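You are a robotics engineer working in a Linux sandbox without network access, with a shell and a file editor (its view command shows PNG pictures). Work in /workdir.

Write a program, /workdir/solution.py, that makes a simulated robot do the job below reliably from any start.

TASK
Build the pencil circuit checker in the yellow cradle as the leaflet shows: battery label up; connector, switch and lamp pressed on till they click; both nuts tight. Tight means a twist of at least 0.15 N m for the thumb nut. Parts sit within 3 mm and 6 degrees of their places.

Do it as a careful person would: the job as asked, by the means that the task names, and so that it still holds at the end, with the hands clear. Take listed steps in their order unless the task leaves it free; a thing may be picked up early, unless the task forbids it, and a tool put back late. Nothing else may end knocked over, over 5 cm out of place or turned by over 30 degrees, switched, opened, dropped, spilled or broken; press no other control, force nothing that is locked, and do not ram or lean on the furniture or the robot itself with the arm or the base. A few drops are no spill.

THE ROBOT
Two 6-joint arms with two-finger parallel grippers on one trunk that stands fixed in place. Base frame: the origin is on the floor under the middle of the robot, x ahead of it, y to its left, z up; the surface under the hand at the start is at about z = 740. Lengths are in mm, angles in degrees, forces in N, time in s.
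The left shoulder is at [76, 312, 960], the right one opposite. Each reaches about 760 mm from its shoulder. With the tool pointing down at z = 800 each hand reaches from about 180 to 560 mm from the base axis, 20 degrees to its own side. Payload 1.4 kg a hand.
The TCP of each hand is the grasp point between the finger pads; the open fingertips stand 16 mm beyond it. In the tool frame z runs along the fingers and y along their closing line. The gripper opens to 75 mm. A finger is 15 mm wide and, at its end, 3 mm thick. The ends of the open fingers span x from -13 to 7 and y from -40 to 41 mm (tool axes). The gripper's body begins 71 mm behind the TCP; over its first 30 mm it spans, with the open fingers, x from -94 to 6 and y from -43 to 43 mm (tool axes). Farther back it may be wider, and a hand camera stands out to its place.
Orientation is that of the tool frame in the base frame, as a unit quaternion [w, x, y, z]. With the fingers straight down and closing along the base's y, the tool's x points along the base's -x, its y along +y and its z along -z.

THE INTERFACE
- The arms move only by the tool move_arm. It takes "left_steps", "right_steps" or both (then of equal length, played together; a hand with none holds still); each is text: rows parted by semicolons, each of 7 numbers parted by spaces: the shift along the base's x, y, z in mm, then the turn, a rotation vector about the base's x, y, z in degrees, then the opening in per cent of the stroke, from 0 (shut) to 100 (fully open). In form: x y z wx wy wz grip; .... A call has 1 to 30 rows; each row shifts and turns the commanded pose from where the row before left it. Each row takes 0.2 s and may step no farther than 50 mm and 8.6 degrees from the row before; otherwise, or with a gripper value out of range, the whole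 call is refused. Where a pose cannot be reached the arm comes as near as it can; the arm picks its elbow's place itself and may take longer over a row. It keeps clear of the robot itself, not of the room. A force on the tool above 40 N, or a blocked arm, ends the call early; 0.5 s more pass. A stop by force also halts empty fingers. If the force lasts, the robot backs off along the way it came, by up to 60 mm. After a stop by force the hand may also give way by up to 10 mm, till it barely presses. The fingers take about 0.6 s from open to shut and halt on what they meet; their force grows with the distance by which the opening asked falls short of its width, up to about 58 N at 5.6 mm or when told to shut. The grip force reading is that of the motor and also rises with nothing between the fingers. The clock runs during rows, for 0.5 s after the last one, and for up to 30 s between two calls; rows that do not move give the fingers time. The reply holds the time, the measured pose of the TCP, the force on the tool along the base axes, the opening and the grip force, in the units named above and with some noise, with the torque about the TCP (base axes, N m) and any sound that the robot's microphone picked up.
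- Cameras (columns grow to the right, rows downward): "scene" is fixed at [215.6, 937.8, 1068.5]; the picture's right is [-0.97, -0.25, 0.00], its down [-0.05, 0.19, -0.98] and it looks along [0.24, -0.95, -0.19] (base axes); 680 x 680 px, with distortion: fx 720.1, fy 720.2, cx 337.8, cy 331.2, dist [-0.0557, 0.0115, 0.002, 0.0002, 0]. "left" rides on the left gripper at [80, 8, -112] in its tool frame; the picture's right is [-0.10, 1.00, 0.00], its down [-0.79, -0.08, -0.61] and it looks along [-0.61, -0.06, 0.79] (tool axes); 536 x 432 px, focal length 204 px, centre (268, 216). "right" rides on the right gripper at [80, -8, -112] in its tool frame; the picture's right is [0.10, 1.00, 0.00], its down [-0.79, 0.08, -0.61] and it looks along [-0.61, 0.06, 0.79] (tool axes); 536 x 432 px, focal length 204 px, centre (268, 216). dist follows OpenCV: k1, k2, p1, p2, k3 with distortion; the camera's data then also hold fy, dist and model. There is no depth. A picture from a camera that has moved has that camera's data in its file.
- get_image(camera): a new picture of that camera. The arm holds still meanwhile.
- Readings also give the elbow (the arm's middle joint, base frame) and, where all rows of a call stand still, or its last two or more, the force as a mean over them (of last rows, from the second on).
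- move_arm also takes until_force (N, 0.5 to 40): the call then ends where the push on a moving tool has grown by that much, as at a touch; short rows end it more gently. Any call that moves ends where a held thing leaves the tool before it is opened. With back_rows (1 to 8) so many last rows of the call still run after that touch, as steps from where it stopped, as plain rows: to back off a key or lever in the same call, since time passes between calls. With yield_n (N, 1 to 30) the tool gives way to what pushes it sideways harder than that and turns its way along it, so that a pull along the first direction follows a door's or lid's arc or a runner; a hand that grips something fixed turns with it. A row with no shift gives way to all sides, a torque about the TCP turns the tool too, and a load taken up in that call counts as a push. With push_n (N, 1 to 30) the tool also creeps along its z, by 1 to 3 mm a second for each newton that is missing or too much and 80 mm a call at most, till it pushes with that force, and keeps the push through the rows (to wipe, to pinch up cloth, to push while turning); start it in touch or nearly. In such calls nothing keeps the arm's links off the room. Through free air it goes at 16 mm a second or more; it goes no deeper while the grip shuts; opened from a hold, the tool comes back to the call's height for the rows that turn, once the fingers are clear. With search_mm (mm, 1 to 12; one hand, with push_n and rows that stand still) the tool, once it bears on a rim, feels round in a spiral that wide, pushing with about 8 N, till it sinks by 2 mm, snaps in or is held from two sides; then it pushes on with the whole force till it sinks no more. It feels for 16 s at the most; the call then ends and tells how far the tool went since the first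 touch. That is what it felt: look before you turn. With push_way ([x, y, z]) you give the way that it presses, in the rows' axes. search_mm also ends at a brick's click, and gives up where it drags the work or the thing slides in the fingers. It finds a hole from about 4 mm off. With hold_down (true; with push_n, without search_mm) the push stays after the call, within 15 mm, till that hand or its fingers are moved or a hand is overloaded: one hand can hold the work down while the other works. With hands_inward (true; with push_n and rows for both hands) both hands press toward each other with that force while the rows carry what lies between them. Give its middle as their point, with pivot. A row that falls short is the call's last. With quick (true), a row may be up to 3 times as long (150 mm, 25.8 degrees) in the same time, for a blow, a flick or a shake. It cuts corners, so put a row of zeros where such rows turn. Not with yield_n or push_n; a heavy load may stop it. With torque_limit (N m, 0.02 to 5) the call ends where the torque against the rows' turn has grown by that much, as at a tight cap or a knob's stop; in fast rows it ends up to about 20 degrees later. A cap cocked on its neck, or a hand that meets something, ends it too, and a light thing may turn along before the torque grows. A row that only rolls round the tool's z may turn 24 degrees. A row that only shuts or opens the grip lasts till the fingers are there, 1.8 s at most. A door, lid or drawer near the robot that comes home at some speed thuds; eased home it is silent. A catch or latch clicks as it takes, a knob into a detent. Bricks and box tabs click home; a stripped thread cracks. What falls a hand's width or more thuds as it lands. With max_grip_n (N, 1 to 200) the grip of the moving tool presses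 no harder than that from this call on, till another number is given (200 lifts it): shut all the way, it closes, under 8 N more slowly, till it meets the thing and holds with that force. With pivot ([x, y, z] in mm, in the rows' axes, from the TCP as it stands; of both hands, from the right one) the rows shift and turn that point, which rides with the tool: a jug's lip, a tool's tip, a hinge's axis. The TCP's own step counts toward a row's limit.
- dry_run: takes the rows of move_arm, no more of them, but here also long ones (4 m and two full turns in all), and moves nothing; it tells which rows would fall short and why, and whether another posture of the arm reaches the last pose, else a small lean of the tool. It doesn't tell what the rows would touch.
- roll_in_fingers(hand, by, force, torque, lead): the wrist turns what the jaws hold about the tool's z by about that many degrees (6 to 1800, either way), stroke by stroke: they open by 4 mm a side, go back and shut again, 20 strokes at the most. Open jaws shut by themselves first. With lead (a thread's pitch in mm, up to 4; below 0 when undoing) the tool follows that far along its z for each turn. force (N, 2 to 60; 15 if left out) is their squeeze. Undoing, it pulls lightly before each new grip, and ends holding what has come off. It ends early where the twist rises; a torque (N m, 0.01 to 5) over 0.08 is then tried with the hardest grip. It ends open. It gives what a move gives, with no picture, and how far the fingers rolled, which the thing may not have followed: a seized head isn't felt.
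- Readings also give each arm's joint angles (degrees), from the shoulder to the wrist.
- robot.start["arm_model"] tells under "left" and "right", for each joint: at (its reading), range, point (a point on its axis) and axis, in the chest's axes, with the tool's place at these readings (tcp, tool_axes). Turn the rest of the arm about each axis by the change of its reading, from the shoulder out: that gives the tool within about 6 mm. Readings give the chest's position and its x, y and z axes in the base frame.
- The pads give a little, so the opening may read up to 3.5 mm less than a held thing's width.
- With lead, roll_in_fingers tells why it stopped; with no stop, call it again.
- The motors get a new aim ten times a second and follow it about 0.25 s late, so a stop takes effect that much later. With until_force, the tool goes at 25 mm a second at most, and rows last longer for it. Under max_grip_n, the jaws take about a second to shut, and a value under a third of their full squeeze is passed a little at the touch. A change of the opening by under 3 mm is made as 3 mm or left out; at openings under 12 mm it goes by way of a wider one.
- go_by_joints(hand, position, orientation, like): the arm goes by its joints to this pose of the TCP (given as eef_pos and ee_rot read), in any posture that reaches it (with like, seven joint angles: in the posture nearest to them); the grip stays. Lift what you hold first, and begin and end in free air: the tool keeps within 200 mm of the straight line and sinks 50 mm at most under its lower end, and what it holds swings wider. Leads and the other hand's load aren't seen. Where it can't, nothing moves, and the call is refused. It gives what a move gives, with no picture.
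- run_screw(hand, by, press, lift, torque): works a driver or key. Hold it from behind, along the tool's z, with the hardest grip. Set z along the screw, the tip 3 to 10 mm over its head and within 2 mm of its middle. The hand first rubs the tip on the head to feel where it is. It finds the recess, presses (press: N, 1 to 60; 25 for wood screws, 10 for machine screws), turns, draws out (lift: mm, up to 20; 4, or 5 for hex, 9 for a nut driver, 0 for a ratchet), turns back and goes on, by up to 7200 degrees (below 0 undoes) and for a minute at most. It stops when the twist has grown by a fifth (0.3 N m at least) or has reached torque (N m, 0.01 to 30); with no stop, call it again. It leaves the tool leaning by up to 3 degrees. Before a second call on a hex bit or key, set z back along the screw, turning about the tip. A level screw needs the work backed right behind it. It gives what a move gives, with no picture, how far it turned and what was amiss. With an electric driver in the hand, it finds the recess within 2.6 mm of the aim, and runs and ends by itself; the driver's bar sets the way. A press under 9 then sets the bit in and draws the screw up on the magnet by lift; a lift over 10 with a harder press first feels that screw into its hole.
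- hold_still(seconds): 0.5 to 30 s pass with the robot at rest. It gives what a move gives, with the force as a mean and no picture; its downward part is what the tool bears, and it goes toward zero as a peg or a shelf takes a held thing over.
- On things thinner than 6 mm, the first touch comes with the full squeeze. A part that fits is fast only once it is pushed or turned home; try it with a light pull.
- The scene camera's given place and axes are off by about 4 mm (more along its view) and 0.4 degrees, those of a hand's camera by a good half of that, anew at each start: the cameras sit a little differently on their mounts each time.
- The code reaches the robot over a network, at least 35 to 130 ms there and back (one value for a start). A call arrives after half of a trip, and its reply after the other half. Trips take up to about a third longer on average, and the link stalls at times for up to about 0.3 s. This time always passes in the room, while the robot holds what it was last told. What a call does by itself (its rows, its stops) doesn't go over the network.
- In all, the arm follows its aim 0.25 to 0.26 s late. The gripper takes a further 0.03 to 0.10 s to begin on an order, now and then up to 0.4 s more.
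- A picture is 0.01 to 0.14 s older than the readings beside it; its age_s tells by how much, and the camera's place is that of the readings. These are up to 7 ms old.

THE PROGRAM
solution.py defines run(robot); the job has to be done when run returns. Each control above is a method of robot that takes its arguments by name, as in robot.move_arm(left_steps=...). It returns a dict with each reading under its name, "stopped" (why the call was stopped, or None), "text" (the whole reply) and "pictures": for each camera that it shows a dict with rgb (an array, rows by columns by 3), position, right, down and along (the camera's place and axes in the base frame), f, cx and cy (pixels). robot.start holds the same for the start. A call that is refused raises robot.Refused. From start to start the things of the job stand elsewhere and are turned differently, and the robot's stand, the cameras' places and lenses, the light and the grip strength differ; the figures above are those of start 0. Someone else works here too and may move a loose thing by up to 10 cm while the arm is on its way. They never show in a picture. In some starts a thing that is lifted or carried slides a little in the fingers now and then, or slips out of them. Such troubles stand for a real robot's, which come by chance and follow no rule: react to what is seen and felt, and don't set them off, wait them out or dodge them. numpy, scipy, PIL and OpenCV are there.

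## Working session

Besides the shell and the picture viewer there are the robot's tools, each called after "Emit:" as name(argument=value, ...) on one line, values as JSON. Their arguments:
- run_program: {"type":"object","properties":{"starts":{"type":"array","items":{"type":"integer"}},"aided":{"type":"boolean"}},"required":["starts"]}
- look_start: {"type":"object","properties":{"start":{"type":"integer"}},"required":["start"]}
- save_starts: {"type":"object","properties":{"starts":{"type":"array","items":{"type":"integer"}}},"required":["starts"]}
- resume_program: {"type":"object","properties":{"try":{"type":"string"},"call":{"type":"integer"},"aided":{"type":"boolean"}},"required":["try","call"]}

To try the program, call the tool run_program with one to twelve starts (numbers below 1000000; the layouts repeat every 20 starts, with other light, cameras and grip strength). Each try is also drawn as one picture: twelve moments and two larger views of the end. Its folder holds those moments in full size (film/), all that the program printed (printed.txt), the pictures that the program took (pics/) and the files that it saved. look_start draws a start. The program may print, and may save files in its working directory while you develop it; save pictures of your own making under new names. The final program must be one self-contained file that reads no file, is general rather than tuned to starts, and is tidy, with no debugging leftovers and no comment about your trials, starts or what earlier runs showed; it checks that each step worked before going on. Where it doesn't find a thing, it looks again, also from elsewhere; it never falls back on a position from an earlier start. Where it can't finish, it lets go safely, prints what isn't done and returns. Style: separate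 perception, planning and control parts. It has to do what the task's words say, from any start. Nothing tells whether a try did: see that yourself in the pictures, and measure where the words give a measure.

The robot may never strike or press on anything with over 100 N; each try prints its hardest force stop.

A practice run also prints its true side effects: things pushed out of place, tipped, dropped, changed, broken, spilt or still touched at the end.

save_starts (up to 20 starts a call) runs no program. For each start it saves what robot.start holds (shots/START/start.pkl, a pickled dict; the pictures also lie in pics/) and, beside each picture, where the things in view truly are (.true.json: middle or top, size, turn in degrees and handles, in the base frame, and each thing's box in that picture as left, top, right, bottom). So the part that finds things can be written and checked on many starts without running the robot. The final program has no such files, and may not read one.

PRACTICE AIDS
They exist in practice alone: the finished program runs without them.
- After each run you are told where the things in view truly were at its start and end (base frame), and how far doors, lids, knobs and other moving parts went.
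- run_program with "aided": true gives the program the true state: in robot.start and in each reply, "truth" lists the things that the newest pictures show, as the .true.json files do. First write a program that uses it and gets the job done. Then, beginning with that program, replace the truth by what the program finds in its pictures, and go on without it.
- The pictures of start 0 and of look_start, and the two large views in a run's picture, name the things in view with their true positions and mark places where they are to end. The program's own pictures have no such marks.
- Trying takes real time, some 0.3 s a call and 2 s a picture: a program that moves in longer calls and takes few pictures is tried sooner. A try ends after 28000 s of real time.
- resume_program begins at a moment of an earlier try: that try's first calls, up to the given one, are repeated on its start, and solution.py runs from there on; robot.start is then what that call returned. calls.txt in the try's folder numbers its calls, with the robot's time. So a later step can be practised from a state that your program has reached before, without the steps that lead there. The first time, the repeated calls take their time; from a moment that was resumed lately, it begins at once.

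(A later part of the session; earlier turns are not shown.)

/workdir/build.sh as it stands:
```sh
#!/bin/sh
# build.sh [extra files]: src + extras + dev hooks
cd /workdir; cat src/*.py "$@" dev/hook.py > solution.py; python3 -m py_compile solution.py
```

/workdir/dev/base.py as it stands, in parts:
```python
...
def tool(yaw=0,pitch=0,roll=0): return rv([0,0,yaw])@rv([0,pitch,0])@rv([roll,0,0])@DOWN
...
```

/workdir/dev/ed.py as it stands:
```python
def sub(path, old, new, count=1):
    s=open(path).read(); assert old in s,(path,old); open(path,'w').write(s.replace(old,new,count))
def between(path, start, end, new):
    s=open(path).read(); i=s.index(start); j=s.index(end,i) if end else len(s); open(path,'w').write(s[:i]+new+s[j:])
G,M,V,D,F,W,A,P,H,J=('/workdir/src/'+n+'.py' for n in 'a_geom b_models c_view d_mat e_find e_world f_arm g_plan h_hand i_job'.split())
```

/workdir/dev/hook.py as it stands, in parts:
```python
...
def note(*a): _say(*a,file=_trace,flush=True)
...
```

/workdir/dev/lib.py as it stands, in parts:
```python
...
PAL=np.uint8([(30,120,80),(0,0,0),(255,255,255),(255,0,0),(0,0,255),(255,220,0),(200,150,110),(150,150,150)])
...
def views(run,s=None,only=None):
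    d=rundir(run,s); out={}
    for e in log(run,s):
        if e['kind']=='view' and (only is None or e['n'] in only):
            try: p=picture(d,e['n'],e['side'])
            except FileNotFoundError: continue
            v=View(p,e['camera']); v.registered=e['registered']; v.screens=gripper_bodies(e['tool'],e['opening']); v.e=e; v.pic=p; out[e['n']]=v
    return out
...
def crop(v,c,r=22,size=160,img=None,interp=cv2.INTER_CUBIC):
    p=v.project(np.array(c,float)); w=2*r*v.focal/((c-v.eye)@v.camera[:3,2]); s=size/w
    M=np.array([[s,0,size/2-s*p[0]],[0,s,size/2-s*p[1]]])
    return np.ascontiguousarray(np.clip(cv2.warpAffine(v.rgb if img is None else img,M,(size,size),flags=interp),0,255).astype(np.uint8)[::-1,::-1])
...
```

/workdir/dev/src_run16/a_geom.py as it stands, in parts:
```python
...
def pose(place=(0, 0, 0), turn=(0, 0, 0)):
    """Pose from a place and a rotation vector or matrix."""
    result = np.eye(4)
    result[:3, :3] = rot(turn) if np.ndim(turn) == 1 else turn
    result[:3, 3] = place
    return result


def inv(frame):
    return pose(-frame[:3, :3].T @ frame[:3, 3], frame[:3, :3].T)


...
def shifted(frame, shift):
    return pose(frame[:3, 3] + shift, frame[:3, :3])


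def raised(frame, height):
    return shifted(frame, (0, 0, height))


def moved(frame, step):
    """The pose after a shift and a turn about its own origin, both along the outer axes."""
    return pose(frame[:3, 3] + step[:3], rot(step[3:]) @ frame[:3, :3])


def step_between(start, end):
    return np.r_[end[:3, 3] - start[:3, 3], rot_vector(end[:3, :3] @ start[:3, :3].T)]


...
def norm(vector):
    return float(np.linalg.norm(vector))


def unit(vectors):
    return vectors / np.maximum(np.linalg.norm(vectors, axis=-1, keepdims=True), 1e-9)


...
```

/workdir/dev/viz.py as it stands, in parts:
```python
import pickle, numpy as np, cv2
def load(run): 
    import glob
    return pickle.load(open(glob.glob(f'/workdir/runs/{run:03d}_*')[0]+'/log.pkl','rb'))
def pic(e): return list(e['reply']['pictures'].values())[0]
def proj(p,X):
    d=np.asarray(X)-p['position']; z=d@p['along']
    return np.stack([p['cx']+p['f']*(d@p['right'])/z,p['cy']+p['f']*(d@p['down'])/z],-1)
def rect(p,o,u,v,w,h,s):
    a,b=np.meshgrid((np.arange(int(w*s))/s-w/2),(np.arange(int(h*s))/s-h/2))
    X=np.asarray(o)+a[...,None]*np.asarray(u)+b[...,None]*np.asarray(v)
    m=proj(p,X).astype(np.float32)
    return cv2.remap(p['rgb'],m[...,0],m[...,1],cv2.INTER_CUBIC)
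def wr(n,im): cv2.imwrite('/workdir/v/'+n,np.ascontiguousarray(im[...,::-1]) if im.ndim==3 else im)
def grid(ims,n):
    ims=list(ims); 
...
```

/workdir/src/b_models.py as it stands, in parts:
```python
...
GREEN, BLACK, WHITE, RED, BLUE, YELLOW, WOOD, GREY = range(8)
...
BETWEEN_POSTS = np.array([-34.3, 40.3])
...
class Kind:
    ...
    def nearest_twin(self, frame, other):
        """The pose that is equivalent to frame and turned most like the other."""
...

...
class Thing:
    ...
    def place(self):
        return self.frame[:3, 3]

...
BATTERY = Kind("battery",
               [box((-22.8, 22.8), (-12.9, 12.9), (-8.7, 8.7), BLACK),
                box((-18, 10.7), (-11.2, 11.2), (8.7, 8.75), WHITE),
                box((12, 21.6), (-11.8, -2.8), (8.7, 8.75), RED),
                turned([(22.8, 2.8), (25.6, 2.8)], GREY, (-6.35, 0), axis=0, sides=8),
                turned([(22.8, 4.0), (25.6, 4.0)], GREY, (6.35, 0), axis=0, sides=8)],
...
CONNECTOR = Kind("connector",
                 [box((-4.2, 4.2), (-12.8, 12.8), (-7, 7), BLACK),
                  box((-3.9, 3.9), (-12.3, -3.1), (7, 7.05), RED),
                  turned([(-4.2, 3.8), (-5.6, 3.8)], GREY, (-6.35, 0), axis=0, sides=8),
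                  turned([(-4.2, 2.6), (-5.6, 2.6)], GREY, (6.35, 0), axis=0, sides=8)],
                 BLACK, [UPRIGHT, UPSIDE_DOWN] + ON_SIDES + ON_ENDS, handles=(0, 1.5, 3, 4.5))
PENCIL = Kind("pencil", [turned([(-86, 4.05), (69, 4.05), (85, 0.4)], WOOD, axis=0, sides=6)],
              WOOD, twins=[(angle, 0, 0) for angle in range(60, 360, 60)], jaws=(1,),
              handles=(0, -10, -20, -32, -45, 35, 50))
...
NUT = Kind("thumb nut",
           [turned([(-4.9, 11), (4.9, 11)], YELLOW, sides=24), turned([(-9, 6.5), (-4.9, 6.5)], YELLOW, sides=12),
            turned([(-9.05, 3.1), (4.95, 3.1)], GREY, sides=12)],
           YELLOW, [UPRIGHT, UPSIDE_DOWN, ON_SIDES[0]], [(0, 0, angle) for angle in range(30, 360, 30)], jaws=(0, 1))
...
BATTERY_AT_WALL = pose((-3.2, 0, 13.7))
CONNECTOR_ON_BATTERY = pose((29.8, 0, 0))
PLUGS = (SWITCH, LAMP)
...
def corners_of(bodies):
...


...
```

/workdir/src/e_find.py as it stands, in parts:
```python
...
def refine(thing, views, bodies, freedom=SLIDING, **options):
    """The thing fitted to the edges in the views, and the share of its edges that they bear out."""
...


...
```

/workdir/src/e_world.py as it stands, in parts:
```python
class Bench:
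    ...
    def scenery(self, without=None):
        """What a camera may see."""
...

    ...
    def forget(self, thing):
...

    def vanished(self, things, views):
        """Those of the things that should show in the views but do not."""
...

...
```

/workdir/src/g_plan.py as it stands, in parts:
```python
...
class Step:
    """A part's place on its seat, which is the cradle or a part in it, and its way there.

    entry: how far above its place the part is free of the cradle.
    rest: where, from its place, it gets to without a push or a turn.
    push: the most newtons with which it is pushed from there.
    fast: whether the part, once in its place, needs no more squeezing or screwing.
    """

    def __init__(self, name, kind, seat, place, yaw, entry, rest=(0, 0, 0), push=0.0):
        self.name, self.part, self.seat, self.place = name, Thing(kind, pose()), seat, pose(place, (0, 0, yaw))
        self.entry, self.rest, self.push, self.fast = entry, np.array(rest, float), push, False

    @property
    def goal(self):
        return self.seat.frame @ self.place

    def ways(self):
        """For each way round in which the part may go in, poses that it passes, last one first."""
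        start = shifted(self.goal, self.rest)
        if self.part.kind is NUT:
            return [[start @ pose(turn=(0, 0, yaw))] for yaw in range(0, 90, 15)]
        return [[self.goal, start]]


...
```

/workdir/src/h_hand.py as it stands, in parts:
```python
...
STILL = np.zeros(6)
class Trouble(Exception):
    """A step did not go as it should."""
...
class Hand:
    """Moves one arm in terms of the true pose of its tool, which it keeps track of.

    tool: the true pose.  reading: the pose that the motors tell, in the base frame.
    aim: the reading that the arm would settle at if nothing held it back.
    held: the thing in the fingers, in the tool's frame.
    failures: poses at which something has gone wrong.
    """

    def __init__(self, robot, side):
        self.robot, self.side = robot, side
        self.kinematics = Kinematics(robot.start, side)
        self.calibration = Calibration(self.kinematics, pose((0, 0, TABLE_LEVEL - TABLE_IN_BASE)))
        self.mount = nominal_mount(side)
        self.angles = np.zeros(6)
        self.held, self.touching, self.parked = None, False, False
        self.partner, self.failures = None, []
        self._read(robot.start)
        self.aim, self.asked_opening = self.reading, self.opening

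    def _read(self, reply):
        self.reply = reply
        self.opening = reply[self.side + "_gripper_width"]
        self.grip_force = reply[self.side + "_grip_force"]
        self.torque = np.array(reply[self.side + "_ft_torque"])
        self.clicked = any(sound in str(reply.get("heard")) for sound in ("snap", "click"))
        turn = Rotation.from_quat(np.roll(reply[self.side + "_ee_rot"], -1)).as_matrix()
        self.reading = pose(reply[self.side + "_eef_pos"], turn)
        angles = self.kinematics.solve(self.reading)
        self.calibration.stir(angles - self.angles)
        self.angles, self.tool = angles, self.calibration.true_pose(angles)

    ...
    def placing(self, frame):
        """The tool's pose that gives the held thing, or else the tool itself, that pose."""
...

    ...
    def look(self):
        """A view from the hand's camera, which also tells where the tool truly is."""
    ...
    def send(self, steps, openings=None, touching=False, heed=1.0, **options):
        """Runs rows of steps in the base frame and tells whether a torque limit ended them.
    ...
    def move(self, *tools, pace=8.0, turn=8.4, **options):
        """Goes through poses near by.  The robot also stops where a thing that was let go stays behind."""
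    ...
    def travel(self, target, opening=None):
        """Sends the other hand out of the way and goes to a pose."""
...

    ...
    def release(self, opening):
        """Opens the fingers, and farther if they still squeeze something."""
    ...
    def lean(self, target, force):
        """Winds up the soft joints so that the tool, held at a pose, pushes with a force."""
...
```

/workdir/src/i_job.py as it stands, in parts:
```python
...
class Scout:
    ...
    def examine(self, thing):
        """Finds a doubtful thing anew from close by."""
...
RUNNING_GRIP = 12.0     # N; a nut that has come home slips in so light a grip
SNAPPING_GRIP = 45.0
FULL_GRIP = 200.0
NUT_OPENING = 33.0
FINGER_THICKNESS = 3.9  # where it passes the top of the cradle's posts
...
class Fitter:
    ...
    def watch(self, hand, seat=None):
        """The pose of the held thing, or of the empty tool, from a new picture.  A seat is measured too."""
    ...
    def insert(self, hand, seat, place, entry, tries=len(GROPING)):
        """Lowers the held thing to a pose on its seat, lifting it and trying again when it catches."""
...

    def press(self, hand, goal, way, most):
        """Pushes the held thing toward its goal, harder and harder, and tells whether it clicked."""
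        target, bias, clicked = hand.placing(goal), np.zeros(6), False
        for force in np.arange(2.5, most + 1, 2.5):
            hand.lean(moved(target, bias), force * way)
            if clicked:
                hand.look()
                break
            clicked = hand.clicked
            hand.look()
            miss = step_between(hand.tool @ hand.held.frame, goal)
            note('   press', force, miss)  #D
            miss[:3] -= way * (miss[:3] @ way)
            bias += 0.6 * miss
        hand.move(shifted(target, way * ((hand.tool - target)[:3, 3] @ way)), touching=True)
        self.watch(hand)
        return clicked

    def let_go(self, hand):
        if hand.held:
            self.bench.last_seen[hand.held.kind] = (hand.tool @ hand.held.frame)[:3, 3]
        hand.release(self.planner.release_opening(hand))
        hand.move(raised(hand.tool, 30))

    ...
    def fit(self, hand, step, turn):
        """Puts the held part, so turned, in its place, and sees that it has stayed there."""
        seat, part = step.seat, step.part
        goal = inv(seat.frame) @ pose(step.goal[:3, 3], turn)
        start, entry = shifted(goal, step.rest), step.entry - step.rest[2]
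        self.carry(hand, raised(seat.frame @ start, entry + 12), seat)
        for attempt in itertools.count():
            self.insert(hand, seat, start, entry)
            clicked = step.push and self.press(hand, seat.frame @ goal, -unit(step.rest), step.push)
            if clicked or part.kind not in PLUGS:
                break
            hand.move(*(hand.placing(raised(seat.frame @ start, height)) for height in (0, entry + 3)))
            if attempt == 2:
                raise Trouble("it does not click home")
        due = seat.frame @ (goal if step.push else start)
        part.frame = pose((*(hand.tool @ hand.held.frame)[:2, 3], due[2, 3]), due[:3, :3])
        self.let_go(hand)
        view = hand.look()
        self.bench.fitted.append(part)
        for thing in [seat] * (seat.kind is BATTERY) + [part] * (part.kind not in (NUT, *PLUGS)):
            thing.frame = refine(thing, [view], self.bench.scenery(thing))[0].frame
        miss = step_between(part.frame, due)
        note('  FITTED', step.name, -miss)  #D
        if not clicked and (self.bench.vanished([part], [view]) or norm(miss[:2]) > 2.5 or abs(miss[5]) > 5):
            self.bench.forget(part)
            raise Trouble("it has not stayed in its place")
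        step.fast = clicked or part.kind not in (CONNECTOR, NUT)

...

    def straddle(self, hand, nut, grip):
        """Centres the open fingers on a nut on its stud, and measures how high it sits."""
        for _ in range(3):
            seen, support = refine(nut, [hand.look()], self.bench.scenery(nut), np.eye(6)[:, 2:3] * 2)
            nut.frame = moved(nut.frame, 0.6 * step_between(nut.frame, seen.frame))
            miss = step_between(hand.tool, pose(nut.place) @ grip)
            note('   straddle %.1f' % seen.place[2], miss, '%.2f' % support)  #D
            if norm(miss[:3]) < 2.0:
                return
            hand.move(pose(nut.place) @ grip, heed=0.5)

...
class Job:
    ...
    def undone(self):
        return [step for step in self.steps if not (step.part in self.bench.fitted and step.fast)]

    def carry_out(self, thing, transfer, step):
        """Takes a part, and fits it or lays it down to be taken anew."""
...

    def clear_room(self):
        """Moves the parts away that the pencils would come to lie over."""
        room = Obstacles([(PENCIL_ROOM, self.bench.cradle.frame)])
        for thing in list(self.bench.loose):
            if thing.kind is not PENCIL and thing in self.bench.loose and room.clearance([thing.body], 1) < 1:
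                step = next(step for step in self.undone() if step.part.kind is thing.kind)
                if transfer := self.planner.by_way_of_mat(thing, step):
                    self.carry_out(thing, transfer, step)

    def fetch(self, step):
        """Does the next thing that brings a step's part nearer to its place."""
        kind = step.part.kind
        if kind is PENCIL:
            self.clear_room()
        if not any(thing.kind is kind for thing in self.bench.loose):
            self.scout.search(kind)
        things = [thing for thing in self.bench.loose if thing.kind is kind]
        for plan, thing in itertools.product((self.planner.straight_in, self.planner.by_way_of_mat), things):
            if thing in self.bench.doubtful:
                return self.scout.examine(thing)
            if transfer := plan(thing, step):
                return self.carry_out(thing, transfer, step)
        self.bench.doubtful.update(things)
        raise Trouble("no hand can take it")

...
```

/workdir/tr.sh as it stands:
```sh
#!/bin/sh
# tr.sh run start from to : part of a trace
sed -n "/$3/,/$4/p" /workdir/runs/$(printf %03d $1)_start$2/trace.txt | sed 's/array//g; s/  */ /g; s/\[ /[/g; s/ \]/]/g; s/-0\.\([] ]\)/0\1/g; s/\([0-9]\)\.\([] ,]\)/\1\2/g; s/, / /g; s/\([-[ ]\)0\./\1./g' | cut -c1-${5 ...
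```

```bash
cd /workdir && cat src/e_find.py src/c_view.py; cat dev/lib.py
```

```text
# ======================================================================================
# Perception: finding the parts
# ======================================================================================

# How often, in per cent, a surface of each colour (rows) is classed as each colour (columns).
# Grey surfaces are bare metal, holes and whatever else may look like anything.
CONFUSION = np.array([[92, 4, 1, 0.3, 0.3, 0.3, 1, 1],
                      [12, 66, 2, 2, 0.5, 0.5, 1, 16],
                      [4, 4, 71, 1, 0.3, 0.3, 2, 17],
                      [1, 3, 3, 86, 0.3, 0.3, 6, 1],
                      [4, 3, 0.5, 0.3, 91, 0.3, 0.3, 0.5],
                      [3, 4, 1, 1, 0.3, 82, 8, 0.5],
                      [7, 6, 4, 0.5, 0.3, 2, 75, 5],
                      [12.5] * 8])
LIKELIHOOD = np.log(np.float32(CONFUSION))
CONTRAST = (CONFUSION[:, None] / 100 * (LIKELIHOOD[:, None] - LIKELIHOOD)).sum(2)
CONTRAST[GREY] = 0

SLIDING = np.diag([3.0, 3, 0, 0, 0, 12])[:, [0, 1, 5]]
TUMBLING = np.diag([3.0, 3, 3, 12, 12, 12])
SURE_MERIT = 1.45
LEANING_DOUBT = 0.12    # the support by which a leaning pose has to beat a level one


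def pixel_grid(view, thing, most):
    """At most about so many pixels, as columns and rows, over where a thing would show."""
    outline = view.project(apply(thing.frame, thing.kind.corners))
    low, high = np.clip([outline.min(0), outline.max(0) + 1], 0, view.rgb.shape[1::-1]).astype(int)
    stride = int(np.sqrt(np.prod(high - low) / most)) + 1
    return np.arange(low[0], high[0], stride), np.arange(low[1], high[1], stride), stride


def weigh(thing, views, bodies):
    """How much likelier the views are with the thing among the bodies, and how much if it were there."""
    gain = due = 0.0
    for view in views:
        columns, rows, stride = pixel_grid(view, thing, 120 * thing.kind.radius)
        if len(columns) and len(rows):
            colours, depths = paint(view, [thing.body], columns, rows)
            others, behind = paint(view, bodies, columns, rows)
            shown = (depths < behind + 1) & ~view.covered[np.ix_(rows, columns)]
            seen = view.colours[np.ix_(rows, columns)]
            gain += stride ** 2 * (LIKELIHOOD[colours, seen] - LIKELIHOOD[others, seen])[shown].sum()
            due += stride ** 2 * CONTRAST[colours, others][shown].sum()
    return gain, due


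def patches(view, mask, size):
    """The pixels of each patch of a mask that may be a thing of that radius on or beside the board."""
    count, labels = cv2.connectedComponents(cv2.dilate(np.uint8(mask), np.ones((5, 5))))
    all_pixels = np.argwhere(mask)[:, ::-1]
    for label in range(1, count):
        pixels = all_pixels[labels[mask] == label]
        middle = view.on_plane(pixels, 8).mean(0)
        area = len(pixels) * ((middle - view.eye) @ view.camera[:3, 2] / view.focal) ** 2
        if len(pixels) > 12 and 2 * size < area < 120 * size and np.all(np.abs(middle[:2]) < MAT_HALF + 110):
            yield pixels


def pencil_poses(points, level):
    """Poses of a pencil along the straightest run of the points, flush with either end of it."""
    angles = np.radians(np.arange(180))
    offsets = points[:, :2] @ [np.cos(angles), np.sin(angles)]
    on_line = max((np.abs(offsets - offset) < 4.5 for offset in offsets[::len(points) // 12]),
                  key=lambda near: near.sum(0).max())
    points = points[on_line[:, on_line.sum(0).argmax()]]
    middle = points.mean(0)
    way = np.linalg.svd(points - middle, full_matrices=False)[2][0]
    first, last = np.quantile((points - middle) @ way, (0.005, 0.995))
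    if last - first < 45:
        return []
    return [PENCIL.resting(middle + along * way, rot((0, 0, np.degrees(np.arctan2(way[1], way[0])) + flip)), level)
            for along in (first + 83, last - 83) for flip in (0, 180)]


def lying_poses(kind, view, pixels, ledge):
    """The poses, at rest on the ground or on a ledge, in which a thing shows its telltale colour at the pixels."""
    middle = pixels.mean(0, keepdims=True)
    levels = {support_level(view.on_plane(middle, 8)[0] * scale) for scale in (0.92, 1.12)}
    levels |= {ledge} if 3 < ledge < 46 else set()
    if kind is PENCIL:
        return [frame for level in levels | {PENCIL_REST_LEVEL}
                for frame in pencil_poses(view.on_plane(pixels, level + 4), level)]
    frames = [kind.resting((0, 0), turn, level) for turn in kind.lies for level in levels]
    marks = [apply(frame, kind.mark) for frame in frames]
    return [shifted(frame, view.on_plane(middle, mark[2])[0] - mark) for frame, mark in zip(frames, marks)]


def assorted(things, first):
    """The first so many of the things, and of the others the first two of each kind, way up and level."""
    counts = collections.Counter()
    for rank, thing in enumerate(things):
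        sort = thing.kind, *np.round(thing.frame[2] / (1, 1, 1, 4))
        counts[sort] += 1
        if rank < first or counts[sort] <= 2:
            yield thing


def guess_things(view, kinds, bodies, leaning):
    """For each patch of colour that the bodies leave unexplained, a rating and what it might be."""
    height, width = view.colours.shape
    expected, behind = paint(view, bodies, np.arange(width), np.arange(height))
    gains = (LIKELIHOOD[:, view.colours] - LIKELIHOOD[expected, view.colours]) * ~view.covered
    gains = np.ascontiguousarray(np.pad(gains, ((0, 0), (0, 40), (0, 40))))

    def slide(thing):
        columns, rows, stride = pixel_grid(view, thing, 50 * thing.kind.radius)
        colours, depths = paint(view, [thing.body], columns, rows)
        row, column = np.nonzero(depths < behind[np.ix_(rows, columns)] + 15)
        cells = np.ravel_multi_index((colours[row, column], rows[row], columns[column]), gains.shape)
        shift = np.zeros(2, int)
        for steps in (range(-9, 10, 3), range(-2, 3)):
            shifts = shift + np.array(list(itertools.product(steps, steps)))
            gain = gains.take(cells[:, None] + shifts @ (1, gains.shape[2]), mode="wrap").sum(0)
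            shift = shifts[gain.argmax()]
        place = view.on_plane(view.project(thing.place)[None] + shift, thing.place[2])[0]
        return gain.max() * stride ** 2, Thing(thing.kind, pose(place, thing.frame[:3, :3]))

    guesses = []
    for kind in kinds:
        known = cv2.dilate(np.uint8((expected == kind.telltale) | (expected == GREY)), np.ones((3, 3))) > 0
        sheen = (kind.telltale == BLACK) & (view.colours == GREY) & (expected == GREEN)
        mask = np.uint8(((view.colours == kind.telltale) | sheen) & ~known & ~view.covered)
        mask = cv2.morphologyEx(mask, cv2.MORPH_OPEN, np.ones((3, 3))) > 0
        for pixels in patches(view, mask, kind.radius):
            backdrop = view.eye[2] + view.rays(pixels)[:, 2] * np.minimum(behind[pixels[:, 1], pixels[:, 0]], 2000)
            ledge = round(np.quantile(backdrop, 0.8)) if leaning else 0
            tried = [slide(Thing(kind, frame)) for frame in lying_poses(kind, view, pixels, ledge)]
            tried.sort(key=lambda guess: -guess[0])
            if tried and tried[0][0] > 60:
                likely = (thing for gain, thing in tried if gain > 0.8 * tried[0][0])
                guesses.append((tried[0][0], list(assorted(likely, 8))[:18]))
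    return guesses


def best_views(thing, views, most):
    """The nearest of the views in which the gripper leaves most of the thing to be seen."""
    def worth(view):
        pixels = view.project(apply(thing.frame, thing.kind.solids[0].points[::5]))
        column, row = pixels[view.inside(pixels)].astype(int).T
        return (np.sum(~view.covered[row, column]) / len(pixels)) ** 2 / norm(thing.place - view.eye)

    return sorted(filter(worth, views), key=worth)[-most:]


def refine(thing, views, bodies, freedom=SLIDING, **options):
    """The thing fitted to the edges in the views, and the share of its edges that they bear out."""
    sights = [(view, view.screens + bodies) for view in views]
    frame, support = fit_edges(sights, thing.kind.solids, thing.frame, freedom, **options)
    return Thing(thing.kind, frame), support


def lengthwise(thing, views, bodies):
    """A pencil slid along itself to where it fits best, as its edges hardly tell that; any other thing as it is."""
    if thing.kind is not PENCIL:
        return thing
    tried = [Thing(PENCIL, thing.frame @ pose((shift, 0, 0))) for shift in (0, -4, 4, -8, 8, -12, 12, -17, 17)]
    return max(tried, key=lambda pencil: weigh(pencil, views, bodies)[0])


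def find_things(views, kinds, bodies, leaning=False):
    """The things of these kinds that the views show beside the bodies, with their merit, best first.

    leaning: whether to reckon with things that lie askew on others.
    """
    guesses = [guess for view in views for guess in guess_things(view, kinds, bodies, leaning)]
    guesses = [things for _, things in sorted(guesses, key=lambda guess: -guess[0])]
    found = []
    while guesses:
        leader = guesses[0][0]
        known, sights = bodies + [thing.body for _, thing in found], best_views(leader, views, 3)
        gain, due = weigh(leader, sights, known)
        if gain < (-0.2 if leaning else 0.2) * due + 30:
            del guesses[0]
            continue
        rivals = [thing for things in guesses for thing in things
                  if thing.kind.telltale == leader.kind.telltale and norm(things[0].place - leader.place) < 24]
        guesses = [things for things in guesses if things[0] not in rivals]
        rivals.sort(key=lambda thing: -weigh(thing, sights, known)[0])
        fits = [refine(lengthwise(thing, sights, known), sights[-2 - leaning:], known)
                for thing in list(assorted(rivals, 4))[:8]]
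        if leaning:
            askew = [refine(thing, sights, known, TUMBLING, reaches=(7, 6, 5, 4, 3, 2, 1.5)) for thing, _ in fits[:5]]
            fits += [(thing, support - LEANING_DOUBT) for thing, support in askew]
        fits = [(thing, support, *weigh(thing, sights, known)) for thing, support in fits]
        thing, support, gain, due = max(fits, key=lambda fit: fit[2] * (1 + fit[1]))
        astray = np.clip((np.abs(thing.place[:2]) - MAT_HALF).max() / 150, 0, 0.3)
        if gain > 0.5 * (due + 100) and support > 0.25:
            found.append((min(gain / (due + 100), 1.0) + support - astray, thing))
    return sorted(found, key=lambda entry: -entry[0])
# ======================================================================================
# Perception: pictures and model fitting
# ======================================================================================


class View:
    """A picture with the pose of its camera (x right, y down, z along the view)."""

    def __init__(self, picture, camera=None):
        self.rgb = np.asarray(picture["rgb"], np.float32)
        self.focal = picture["f"]
        self.centre = np.array([picture["cx"], picture["cy"]]) - 0.5
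        axes = np.c_[picture["right"], picture["down"], picture["along"]]
        self.told = pose(picture["position"], Rotation.from_matrix(axes).as_matrix())
        self.camera = self.told if camera is None else camera
        self.registered = False
        self.screens = []

    @property
    def eye(self):
        return self.camera[:3, 3]

    def colours(self):
        return classify(self.rgb)

    def covered(self):
        """The pixels that the gripper hides."""
        mask = np.zeros(self.rgb.shape[:2], np.uint8)
        for solids, frame in self.screens:
            for solid in solids:
                cv2.fillConvexPoly(mask, cv2.convexHull(np.int32(self.project(apply(frame, solid.corners)))), 1)
        return cv2.dilate(mask, np.ones((7, 7))) > 0

    def project(self, points):
        local = (points - self.eye) @ self.camera[:3, :3]
        return self.centre + self.focal * local[..., :2] / np.maximum(local[..., 2:], 1.0)

    def local_rays(self, pixels):
        return np.c_[(pixels - self.centre) / self.focal, np.ones(len(pixels))]

    def rays(self, pixels):
        return self.local_rays(pixels) @ self.camera[:3, :3].T

    def on_plane(self, pixels, height):
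        rays = self.rays(pixels)
        return self.eye + rays * ((height - self.eye[2]) / np.minimum(rays[:, 2:], -1e-3))

    def inside(self, pixels, margin=3):
        size = np.array(self.rgb.shape[1::-1])
        return np.all((pixels >= margin) & (pixels < size - 1 - margin), axis=-1)


def solids_over(view, bodies, pixels):
    """Of bodies given as (solids, pose), the solids that may show at the pixels, with their bounds."""
    first, last = pixels.min(0, initial=10 ** 6), pixels.max(0, initial=-10 ** 6)
    for solids, frame in bodies:
        outlines = view.project(apply(frame, np.vstack([solid.corners for solid in solids])))
        starts = np.cumsum([0] + [len(solid.corners) for solid in solids[:-1]])
        lows, highs = np.minimum.reduceat(outlines, starts), np.maximum.reduceat(outlines, starts)
        for index in np.flatnonzero(np.all((lows <= last) & (highs >= first), axis=1)):
            yield solids[index], frame, lows[index], highs[index]


def hidden(view, points, bodies, slack=0.4):
    """Which points lie behind one of the bodies."""
    result = np.zeros(len(points), bool)
    rays = points - view.eye
    limit = 1 - slack / np.linalg.norm(rays, axis=1)
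    for solid, frame, _, _ in solids_over(view, bodies, view.project(points)):
        result |= solid.entry(apply(inv(frame), view.eye), np.float32(rays @ frame[:3, :3])) < limit
    return result


def paint(view, bodies, columns, rows):
    """The colours and depths that the bodies would show on a grid of pixels."""
    colours = np.full((len(rows), len(columns)), GREY)
    depths = np.full(colours.shape, np.inf, np.float32)
    pixels = np.dstack(np.meshgrid(columns, rows)).reshape(-1, 2)
    rays = np.float32(view.rays(pixels)).reshape(*colours.shape, 3)
    for solid, frame, low, high in solids_over(view, bodies, pixels):
        window = slice(*np.searchsorted(rows, (low[1], high[1]))), slice(*np.searchsorted(columns, (low[0], high[0])))
        entry = solid.entry(apply(inv(frame), view.eye), rays[window].reshape(-1, 3) @ np.float32(frame[:3, :3]))
        entry = entry.reshape(depths[window].shape)
        colours[window][entry < depths[window]] = solid.colour
        depths[window] = np.minimum(depths[window], entry)
    return colours, depths


def visible_edges(view, solids, frame, screens, creases=True):
    """Points (model frame) on the edges that show, and their normals in the picture."""
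    eye = apply(inv(frame), view.eye)
    seen = [solid.edges_seen(eye, creases) for solid in solids]
    points = np.vstack([solid.points[s] for solid, s in zip(solids, seen)])
    ways = np.vstack([solid.ways[s] for solid, s in zip(solids, seen)])
    keep = view.inside(view.project(apply(frame, points)))
    points, ways = points[keep], ways[keep]
    world = apply(frame, points)
    across = unit(np.cross(ways @ frame[:3, :3].T, world - view.eye))
    keep = ~hidden(view, world, [(solids, frame)])
    for side in (-1.2, 1.2):
        keep &= ~hidden(view, world + side * across, screens, slack=4.0)
    points, ways, world = points[keep], ways[keep], world[keep]
    along = unit(view.project(apply(frame, points + ways)) - view.project(world))
    return points, np.c_[-along[:, 1], along[:, 0]]


def nearest_edges(view, pixels, normals, reach):
    """Offset along each normal to the likeliest colour step, and the strength of that step."""
    offsets = np.arange(-reach - 1, reach + 1.01, 0.5)
    profile = 0
    for slide in (-1, 0, 1):
        where = (pixels + slide * normals[:, ::-1] * (1, -1))[:, None] + offsets[:, None] * normals[:, None]
        profile = profile + cv2.remap(view.rgb, where.astype(np.float32), None, cv2.INTER_CUBIC,
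                                      borderMode=cv2.BORDER_REPLICATE) / 3
    step = np.linalg.norm(profile[:, 2:] - profile[:, :-2], axis=2)
    before, here, after = step[:, :-2], step[:, 1:-1], step[:, 2:]
    offsets = offsets[2:-2]
    merit = np.sqrt(here) * ((here >= before) & (here > after)) * np.exp(-0.7 * (offsets / reach) ** 2)
    best = np.arange(len(pixels)), merit.argmax(1)
    curve = np.minimum(before[best] - 2 * here[best] + after[best], -1e-6)
    fine = np.clip(0.25 * (before[best] - after[best]) / curve, -0.25, 0.25)
    return offsets[best[1]] + fine, here[best] * (merit[best] > 0)


def edge_misses(view, points, normals, reach):
    """For model edge points: pixels moved per mm, pixels to the edge seen, and how far to trust that."""
    pixels = view.project(points)
    misses, strength = nearest_edges(view, pixels, normals, reach)
    slopes = ((view.project(points[:, None] + 0.1 * np.eye(3)) - pixels[:, None]) * normals[:, None]).sum(2) / 0.1
    return slopes, misses, strength ** 2 / (strength ** 2 + 10 ** 2) / (1 + (misses / (0.4 * reach)) ** 2) ** 2


def fit_edges(sights, solids, frame, freedom, reaches=(4, 3, 2, 1.5, 1.5), expected=None):
    """Refines a pose on the edges in (view, screens) sights.

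    freedom holds, as columns, the steps by which the pose may plausibly differ from the expected
    one.  Returns the pose and the share of its edges that the pictures bear out.
    """
    expected = frame if expected is None else expected
    support = 0.0
    for reach in reaches:
        normal = np.eye(freedom.shape[1])
        pull = np.linalg.pinv(freedom) @ step_between(frame, expected)
        trust = []
        for view, screens in sights:
            points, normals = visible_edges(view, solids, frame, screens)
            if len(points):
                arms = points @ frame[:3, :3].T
                slopes, misses, weights = edge_misses(view, arms + frame[:3, 3], normals, reach)
                slopes = np.c_[slopes, np.radians(np.cross(arms, slopes))] @ freedom
                normal += slopes.T @ (slopes * weights[:, None])
                pull += slopes.T @ (weights * misses)
                trust.extend(weights)
        frame = moved(frame, freedom @ np.linalg.solve(normal, pull))
        support = np.sum(trust) / (len(trust) + 5)
    return frame, support


import glob,pickle,json,time,sys
sys.path.insert(0,'/workdir/dev')
for _f in sorted(glob.glob('/workdir/src/*.py')): exec(compile(open(_f).read(),_f,'exec'))
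from viz import wr,grid
np.set_printoptions(suppress=True,linewidth=200,precision=2)
def start(s): return pickle.load(open(f'/workdir/shots/{s}/start.pkl','rb'))
def truth(s):
    th={}
    for c in ('scene','left','right'):
        for t in json.load(open(f'/workdir/shots/{s}/pics/000_{c}.true.json'))['things']: th[(t['name'],tuple(t['centre']))]=t
    return list(th.values())
def overlay(v,bodies,size=500,pad=8,flip=True,screens=(),dots=True):
    pts=np.vstack([v.project(apply(fr,visible_edges(v,sol,fr,list(screens))[0])) for sol,fr in bodies])
    allp=np.vstack([v.project(apply(fr,s.corners)) for sol,fr in bodies for s in sol])
    c=(allp.min(0)+allp.max(0))/2; w=(allp.max(0)-allp.min(0)).max()+2*pad; s=size/w
    M=np.array([[s,0,size/2-s*c[0]],[0,s,size/2-s*c[1]]])
    im=np.clip(cv2.warpAffine(v.rgb,M,(size,size),flags=cv2.INTER_CUBIC),0,255).astype(np.uint8)
    if dots:
        for p in pts*s+M[:,2]: cv2.circle(im,(int(round(p[0])),int(round(p[1]))),1,(255,0,255),-1)
    return np.ascontiguousarray(im[::-1,::-1] if flip else im)
PAL=np.uint8([(30,120,80),(0,0,0),(255,255,255),(255,0,0),(0,0,255),(255,220,0),(200,150,110),(150,150,150)])
def rundir(run,s=None): return sorted(glob.glob(f'/workdir/runs/{run:03d}_*'+('' if s is None else f'start{s}')))[0]
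def log(run,s=None): return pickle.load(open(rundir(run,s)+'/log.pkl','rb'))
def picture(d,n,side):
    if n:
        calls=[int(l.split()[0]) for l in open(d+'/calls.txt') if 'get_image' in l]
        files=sorted(int(f.split('/')[-1].split('_')[0]) for f in glob.glob(d+'/pics/*.png'))
        n=files[calls.index(n)-len(calls)]
    p=json.load(open(f'{d}/pics/{n:03d}_{side}.json')); p['rgb']=cv2.imread(f'{d}/pics/{n:03d}_{side}.png')[...,::-1].copy(); return p
def views(run,s=None,only=None):
    d=rundir(run,s); out={}
    for e in log(run,s):
        if e['kind']=='view' and (only is None or e['n'] in only):
            try: p=picture(d,e['n'],e['side'])
            except FileNotFoundError: continue
            v=View(p,e['camera']); v.registered=e['registered']; v.screens=gripper_bodies(e['tool'],e['opening']); v.e=e; v.pic=p; out[e['n']]=v
    return out
def board_of(s): return np.array([t for t in truth(s%20) if 'board' in t['name']][0]['centre'])*[1,1,0]+[0,0,752]
def crop(v,c,r=22,size=160,img=None,interp=cv2.INTER_CUBIC):
    p=v.project(np.array(c,float)); w=2*r*v.focal/((c-v.eye)@v.camera[:3,2]); s=size/w
    M=np.array([[s,0,size/2-s*p[0]],[0,s,size/2-s*p[1]]])
    return np.ascontiguousarray(np.clip(cv2.warpAffine(v.rgb if img is None else img,M,(size,size),flags=interp),0,255).astype(np.uint8)[::-1,::-1])
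def label(im,t,c=(255,255,0)):
    im=np.ascontiguousarray(im); cv2.putText(im,str(t),(2,12),0,.42,c,1); return im
KINDS={'kit battery':(BATTERY,90,-1.4),'battery connector':(CONNECTOR,90,.7),'probe pencil':(PENCIL,0,0),'clamp bar':(BAR,0,0),'thumb nut':(NUT,0,0),'plug-in switch':(SWITCH,0,0),'plug-in lamp':(LAMP,0,0)}
def true_things(tr,b):
    out=[]
    for t in tr:
        if t['name'] in KINDS:
            k,dy,dx=KINDS[t['name']]
            if abs(t['tilt']-(90 if k in (BATTERY,CONNECTOR,PENCIL) else 0))>10: continue
            R=rot((0,0,t['yaw']+dy)); c=t['centre']-b+R[:,0]*dx
            out.append((k,k.resting(c,R,t['foot_top_z'][0]-752)))
    return out
SETS=[(7,3),(8,20),(8,29),(8,33),(8,35),(8,48)]
```

```bash
cd /workdir && cat > /tmp/t.py <<'EOF'
exec(open('dev/lib.py').read())
ims=[]
for s in (102,103,119,112):
    vs=views(17,s); v=vs[max(vs)]
    ims+= [crop(v,(10,0,15),55,300),crop(v,(10,0,15),55,300,PAL[v.colours],cv2.INTER_NEAREST)]
wr('a.png',grid(ims,4))
EOF
python3 /tmp/t.py; sed -n '/^def classify/,/^def /p' src/d_mat.py
```

```text
def classify(rgb):
    """The colour class of each pixel."""
    smooth = cv2.GaussianBlur(rgb, (0, 0), 0.7)
    hue, saturation, value = cv2.split(cv2.cvtColor(smooth, cv2.COLOR_RGB2HSV))
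    vivid = saturation * value > 14
    glint = (hue > 44) & (hue < 70) & (saturation > 0.3) & (value > 170)
    rules = [(BLUE, vivid & (hue > 195) & (hue < 260) & (saturation > 0.33)),
             (GREEN, vivid & (hue > 130) & (hue < 195) & (saturation > 0.22) & (value > 45)),
             (RED, vivid & ((hue < 16) | (hue > 335)) & (saturation > 0.36)),
             (YELLOW, vivid & (hue < 130) & (saturation > 0.58) | glint),
             (WOOD, vivid & (hue < 100) & (saturation > 0.25)),
             (BLACK, value < 70),
             (GREY, value < 118)]
    return np.select([rule for _, rule in rules], [colour for colour, _ in rules], WHITE).astype(np.uint8)


# ======================================================================================
# Perception: where the camera is over the mat, and where the fingers are before it
# ======================================================================================


class GridLines:
    """The pixels of a picture that lie on the lines printed on the mat."""

    def __init__(self, view):
        self.view = view
        green = cv2.morphologyEx(np.uint8(view.colours == GREEN), cv2.MORPH_CLOSE, np.ones((3, 3)))
        self.mat = cv2.erode(green, np.ones((7, 7)), borderType=cv2.BORDER_CONSTANT, borderValue=0) > 0
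        self.shade = np.log(view.rgb @ np.float32([0.4, 0.45, 0.15]) + 8)
        smooth = cv2.GaussianBlur(self.shade, (0, 0), 0.8)
        gy, gx = np.gradient(smooth)
        xx, yy, xy = (cv2.Sobel(smooth, -1, *order) / 4 for order in ((2, 0), (0, 2), (1, 1)))
        spread = np.hypot((xx - yy) / 2, xy)
        bend = (xx + yy) / 2 - spread
        angle = 0.5 * np.arctan2(-2 * xy, yy - xx)
        crest = -(gx * np.cos(angle) + gy * np.sin(angle)) / np.minimum(bend, -1e-6)
        on_line = self.mat & (np.abs(crest) < 0.6) & (bend < -0.02) & (spread > -0.3 * bend)
        across = np.c_[np.cos(angle[on_line]), np.sin(angle[on_line])]
        self.rays = view.local_rays(np.argwhere(on_line)[:, ::-1] + crest[on_line, None] * across)
        self.planes = np.cross(self.rays, np.c_[-across[:, 1], across[:, 0], np.zeros(len(across))])

    def locate(self, guess, leeway):
        """The camera pose that puts the lines on the grid, and the share of them that agree."""
        planes, rays = self.planes @ guess[:3, :3].T, self.rays @ guess[:3, :3].T
        axis = (np.abs(planes[:, 1]) > np.abs(planes[:, 0])).astype(int)
        ground = rays[:, :2] / np.maximum(-rays[:, 2:], 0.05)
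        out = np.linalg.norm(ground, axis=1)
        apart = np.linalg.norm(ground - np.median(ground[out <= np.quantile(out, 0.6)], 0), axis=1)
        seed = np.argsort(apart)[:2500:3]
        camera = self._search(guess, leeway, self.rays[seed], axis[seed])
        return self._refine(camera, axis, apart / apart[seed].max())

    @staticmethod
    def _search(guess, leeway, rays, axis):
        """Tries tilts, headings and heights for the one at which the lines are most periodic."""
        heights = guess[2, 3] * (1 + 0.02 * np.arange(-3 - 3 * leeway, 4 + 3 * leeway))
        yaws = np.radians(np.arange(-3 - 3 * leeway, 4 + 3 * leeway))
        ways = np.c_[np.cos(yaws), -np.sin(yaws)], np.c_[np.sin(yaws), np.cos(yaws)]
        best, camera = -1.0, None
        for tilt in itertools.product(2.5 * np.arange(-leeway, leeway + 1), repeat=2):
            turn = rot((*tilt, 0)) @ guess[:3, :3]
            turned_rays = rays @ turn.T
            ground = turned_rays[:, :2] / -turned_rays[:, 2:] * (2 * np.pi / GRID_PITCH)
            phases = [np.float32(heights[:, None, None] * (ways[k] @ ground[axis == k].T)) for k in (0, 1)]
            waves = np.dstack([np.cos(phase).sum(-1) + 1j * np.sin(phase).sum(-1) for phase in phases])
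            score = np.abs(waves).sum(-1)
            i, j = np.unravel_index(score.argmax(), score.shape)
            if score[i, j] > best:
                place = -np.angle(waves[i, j]) * GRID_PITCH / (2 * np.pi)
                place = guess[:2, 3] + wrap(place - guess[:2, 3], GRID_PITCH)
                best, camera = score[i, j], pose((*place, heights[i]), rot((0, 0, np.degrees(yaws[j]))) @ turn)
        return camera

    def _refine(self, camera, axis, apart):
        """Least squares over a region that grows from the middle outward."""
        each = np.arange(len(axis)), axis
        for radius, scale in ((1, 3), (1, 1.5), (1.4, 1.5), (2, 1), (3, 0.8), (5, 0.6), (9, 0.5), (9, 0.4), (9, 0.4)):
            rays = self.rays @ camera[:3, :3].T
            depth = camera[2, 3] / np.maximum(-rays[:, 2], 1e-3)
            gradient = np.eye(3)[axis]
            gradient[:, 2] = rays[each] * depth / camera[2, 3]
            pixel = np.abs(depth) * np.linalg.norm((gradient @ camera[:3, :3])[:, :2], axis=1) / self.view.focal
            miss = wrap(camera[axis, 3] + rays[each] * depth, GRID_PITCH) / pixel
            slopes = np.c_[gradient, np.radians(np.cross(rays * depth[:, None], gradient))] / pixel[:, None]
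            weight = (apart <= radius) * (pixel < 2.5) / (1 + (miss / scale) ** 2) ** 2
            normal = slopes.T @ (slopes * weight[:, None]) + 1e-3 * np.eye(6)
            camera = moved(camera, -np.linalg.solve(normal, slopes.T @ (weight * miss)))
        return camera, (weight > 0.3).sum() / max((weight > 0).sum(), 1)

    def count_off(self, camera, guess):
        """Shifts the camera by whole squares so that the heavy lines fall where they are printed."""
        share = np.float32(self.mat)
        mean = cv2.GaussianBlur(self.shade * share, (0, 0), 4) / np.maximum(cv2.GaussianBlur(share, (0, 0), 4), 1e-3)
        contrast = (self.shade - mean)[self.mat]
        rays = self.view.local_rays(np.argwhere(self.mat)[:, ::-1]) @ camera[:3, :3].T
        depth = camera[2, 3] / np.maximum(-rays[:, 2], 1e-3)
        camera = camera.copy()
        for axis in (0, 1):
            lines = (camera[axis, 3] + rays[:, axis] * depth - HEAVY_LINE_AT[axis]) / GRID_PITCH
            on_line = (depth < 350) & (np.abs(wrap(lines, 1.0)) < 0.08)
            number = np.round(lines[on_line]).astype(int) % 5
            brightness = np.bincount(number, contrast[on_line], 5) / (np.bincount(number, minlength=5) + 20)
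            place = camera[axis, 3] - GRID_PITCH * brightness.argmax()
            camera[axis, 3] = guess[axis, 3] + wrap(place - guess[axis, 3], 5 * GRID_PITCH)
        return camera


def register(view):
```

View /workdir/v/a.png

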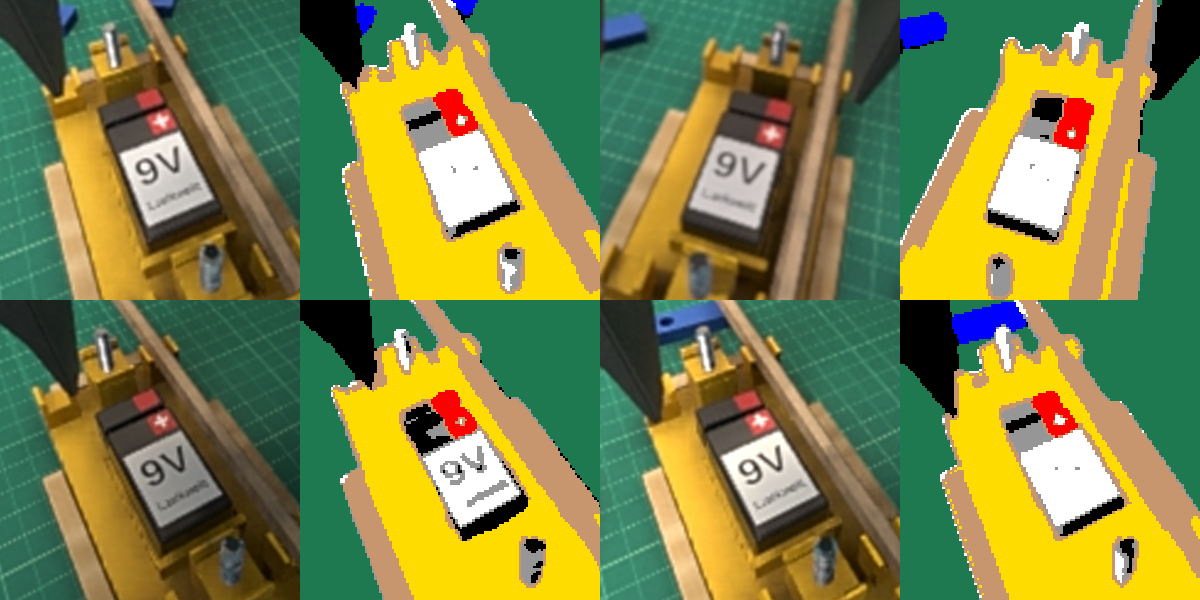

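```bash
cd /workdir && cat > /tmp/e.py <<'EOF'
exec(open('dev/ed.py').read())
sub(F,'[12, 66, 2, 2, 0.5, 0.5, 1, 16]','[11, 61, 2, 2, 0.5, 4, 4, 16]')
sub(F,'& (expected == GREEN)','& np.isin(expected, (GREEN, YELLOW))')
sub(H,'''        self.held, self.touching, self.parked = None, False, False
''','''        self.held, self.touching, self.parked, self.clicked = None, False, False, False
''')
sub(H,'self.clicked = any(','self.clicked |= any(')
sub(H,'''    failures: poses at which''','''    clicked: whether a click has been heard since this was last cleared.
    failures: poses at which''')
sub(P,'''    def ways(self):''','''    def admits(self, frame):
        """Whether a part in that pose is in its place, or on its way there from where it comes to rest."""
        kind, goal = self.part.kind, self.goal
        miss = step_between(goal, kind.nearest_twin(frame, goal))
        off = miss[:3] - np.clip(miss[:3], 0, self.rest)
        return norm(off[:2]) < 2.5 and abs(off[2]) < 2.5 and norm(miss[3:] * (kind is not PENCIL, 1, kind is not NUT)) < 6

    def ways(self):''')
between(J,'    def press(self, hand, goal, way, most):','    def let_go(','''    def press(self, hand, goal, way, most):
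        """Pushes the held thing toward its goal, harder and harder, till just after a click."""
        target, bias = hand.placing(goal), np.zeros(6)
        for force in np.arange(2.5, most + 1, 2.5):
            home = hand.clicked
            hand.lean(moved(target, bias), force * way)
            hand.look()
            if home:
                break
            miss = step_between(hand.tool @ hand.held.frame, goal)
            note('   press', force, miss)  #D
            miss[:3] -= way * (miss[:3] @ way)
            bias += 0.6 * miss
        hand.move(shifted(target, way * ((hand.tool - target)[:3, 3] @ way)), touching=True)
        self.watch(hand)

''')
between(J,'        for attempt in itertools.count():\n            self.insert(hand, seat, start, entry)','    def straddle(','''        hand.clicked = False
        for attempt in itertools.count():
            self.insert(hand, seat, start, entry)
            if step.push:
                self.press(hand, seat.frame @ goal, -unit(step.rest), step.push)
            if hand.clicked or part.kind not in PLUGS:
                break
            hand.move(*(hand.placing(raised(seat.frame @ start, height)) for height in (0, entry + 3)))
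            if attempt == 2:
                raise Trouble("it does not click home")
        due = seat.frame @ (goal if step.push else start)
        part.frame = pose((*(hand.tool @ hand.held.frame)[:2, 3], due[2, 3]), due[:3, :3])
        self.let_go(hand)
        view = hand.look()
        self.bench.fitted.append(part)
        for thing in [seat] * (seat.kind is BATTERY) + [part] * (part.kind not in (NUT, *PLUGS)):
            thing.frame = refine(thing, [view], self.bench.scenery(thing))[0].frame
        note('  FITTED', step.name, step_between(due, part.frame), hand.clicked)  #D
        snapped = hand.clicked and part.kind in (CONNECTOR, *PLUGS)
        if not snapped and (self.bench.vanished([part], [view]) or not step.admits(part.frame)):
            self.bench.forget(part)
            raise Trouble("it has not stayed in its place")
        step.fast = snapped

    def squeeze(self, battery, connector):
        """Snaps the connector on between the fingers, as the board would slide away from a push."""
        cradle = self.bench.cradle
        faces = np.array([corners_of([battery.body])[:, 0].min(), corners_of([connector.body])[:, 0].max()])
        pads = (faces + cradle.place[0] + BETWEEN_POSTS + (FINGER_THICKNESS, -FINGER_THICKNESS)) / 2
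        pinch = self.planner.pinch((pads.mean(), *battery.place[1:]))
        if not pinch:
            raise Trouble("no hand can squeeze it on")
        (hand, tool), opening = pinch, np.ptp(pads)
        note('  pinch', hand.side, faces, pads, tool[:3, 2], tool[:3, 0])  #D
        hand.travel(raised(tool, 30), opening)
        hand.look()
        hand.clicked = False
        for height in (0, 2):
            self.insert(hand, cradle, raised(inv(cradle.frame) @ tool, height), 13.5 - height)
            hand.send([STILL] * 4, 0, touching=True, max_grip_n=SNAPPING_GRIP)
            span = hand.opening
            hand.release(opening)
            hand.move(raised(hand.tool, 30))
            if hand.clicked or abs(span - SNAPPED_SPAN) < 0.5:
                battery.frame = cradle.frame @ BATTERY_AT_WALL
                connector.frame = battery.frame @ CONNECTOR_ON_BATTERY
                return
        self.bench.forget(connector)
        raise Trouble("it does not click home")

''')
sub(J,'''SNAPPING_GRIP = 45.0
''','''SNAPPING_GRIP = 45.0
SNAPPED_SPAN = 57.4     # the opening with battery and connector home in that grip
''')
sub(J,'''        return [step for step in self.steps if not (step.part in self.bench.fitted and step.fast)]
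''','''        return [step for step in self.steps
                if step.part not in self.bench.fitted or (step.part.kind in (CONNECTOR, NUT) and not step.fast)]
''')
sub(J,'''            if thing in self.bench.doubtful:
                return self.scout.examine(thing)
''','''            if thing in self.bench.doubtful:
                return self.scout.examine(thing)
            if kind not in PLUGS and step.admits(thing.frame):
                return self.adopt(thing, step)
''')
sub(J,'''    def clear_room(self):''','''    def adopt(self, thing, step):
        """Counts a part as fitted that has been found lying in its place."""
        self.bench.forget(thing)
        self.bench.fitted.append(step.part)
        step.part.frame, step.fast = thing.frame, False

    def clear_room(self):''')
sub(P,"    fast: whether the part, once in its place, needs no more squeezing or screwing.\n","    fast: whether the part has clicked home or been screwed tight.\n")
EOF
python3 /tmp/e.py; ./build.sh; cat dev/t10.py; ./tr.sh 17 100 "not stayed" "STEP connector" 150 | grep "look" | head -3;  ./tr.sh 17 100 "not stayed" "no connector" 150 | grep "look\|found" | head -12
```

```text
# survey finder test on the first views of full runs: t10.py run starts...
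exec(open('/workdir/dev/lib.py').read())
cv2.setNumThreads(1); note=lambda *a:None
run=int(sys.argv[1])
for s in map(int,sys.argv[2:]):
    n1=int(open(rundir(run,s)+'/trace.txt').read().split('STEP battery')[1].split('#')[1].split()[0])
    vs=list(views(run,s,only=range(n1)).values()); b=board_of(s); B=Bench(); B.base=pose(-b)
    t0=time.time(); f=find_things(vs,list(KIT),B.scenery()); t1=time.time()
    tr=true_things(list({(t['name'],tuple(t['centre'])):t for v in vs for t in v.e['truth']}.values()),b); good=[]; odd=[]
    for m,t in f:
        e=[(norm(fr[:3,3]-t.place),t.kind.angle_between(fr,t.frame)*(k not in (NUT,PENCIL)),i) for i,(k,fr) in enumerate(tr) if k is t.kind]
        if e and min(e)[0]<2.5 and min(e)[1]<5 and t.frame[2,2]>.9: good.append('%s%.2f'%(t.kind.name[:2],m)); tr.pop(min(e)[2])
        elif m>.9: odd.append('?%s %.2f %s %s'%(t.kind.name,m,t.place.round(),t.frame[2,:3]))
    print(s,'%.0fs'%(t1-t0),' '.join(good[-3:]),*odd,'missed',[(k.name,fr[:3,3].tolist()) for k,fr in tr])
 #108 look [-11.5 -6.3 73.6] off [.8 1.4 0 .1 .1 .2] 
 #108 look [-11.5 -6.3 73.6] off [.8 1.4 0 .1 .1 .2] 
 #110 look [-.5 -13.5 78.6] off [.5 1.2 -.7 .1 .2 0] 
 #112 look [15 -6.3 91.9] off [-.5 -1 .5 0 -.1 -.1] 
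 #114 look [12.8 4.6 84.8] off [-.1 -.5 .1 .1 -.1 -.1] 
 #116 look [-74.6 24.9 97.6] off [1.1 1.4 -.1 0 0 0] 
 #118 look [-71.2 153.4 100.3] off [.3 .3 -.4 .1 .1 0] 
 #120 look [-72.1 271.4 101.4] off [.4 .5 0 .1 0 .2] 
 #122 look [71.1 263.4 98.7] off [-.3 .5 -.3 -.1 -.1 0] 
 #124 look [66.6 141.8 99.1] off [-.4 -1.3 .2 .1 -.1 -.1] 
 #126 look [50.1 13 90.7] off [-.9 -1.3 -.7 .1 .1 -.2] 
 #129 look [-88.1 -43.2 101.8] off [1.6 -1.2 .6 -.2 -.1 -.2] 
 #131 look [-81.6 -156.1 98.9] off [0 .2 -.2 .1 0 0] 
```

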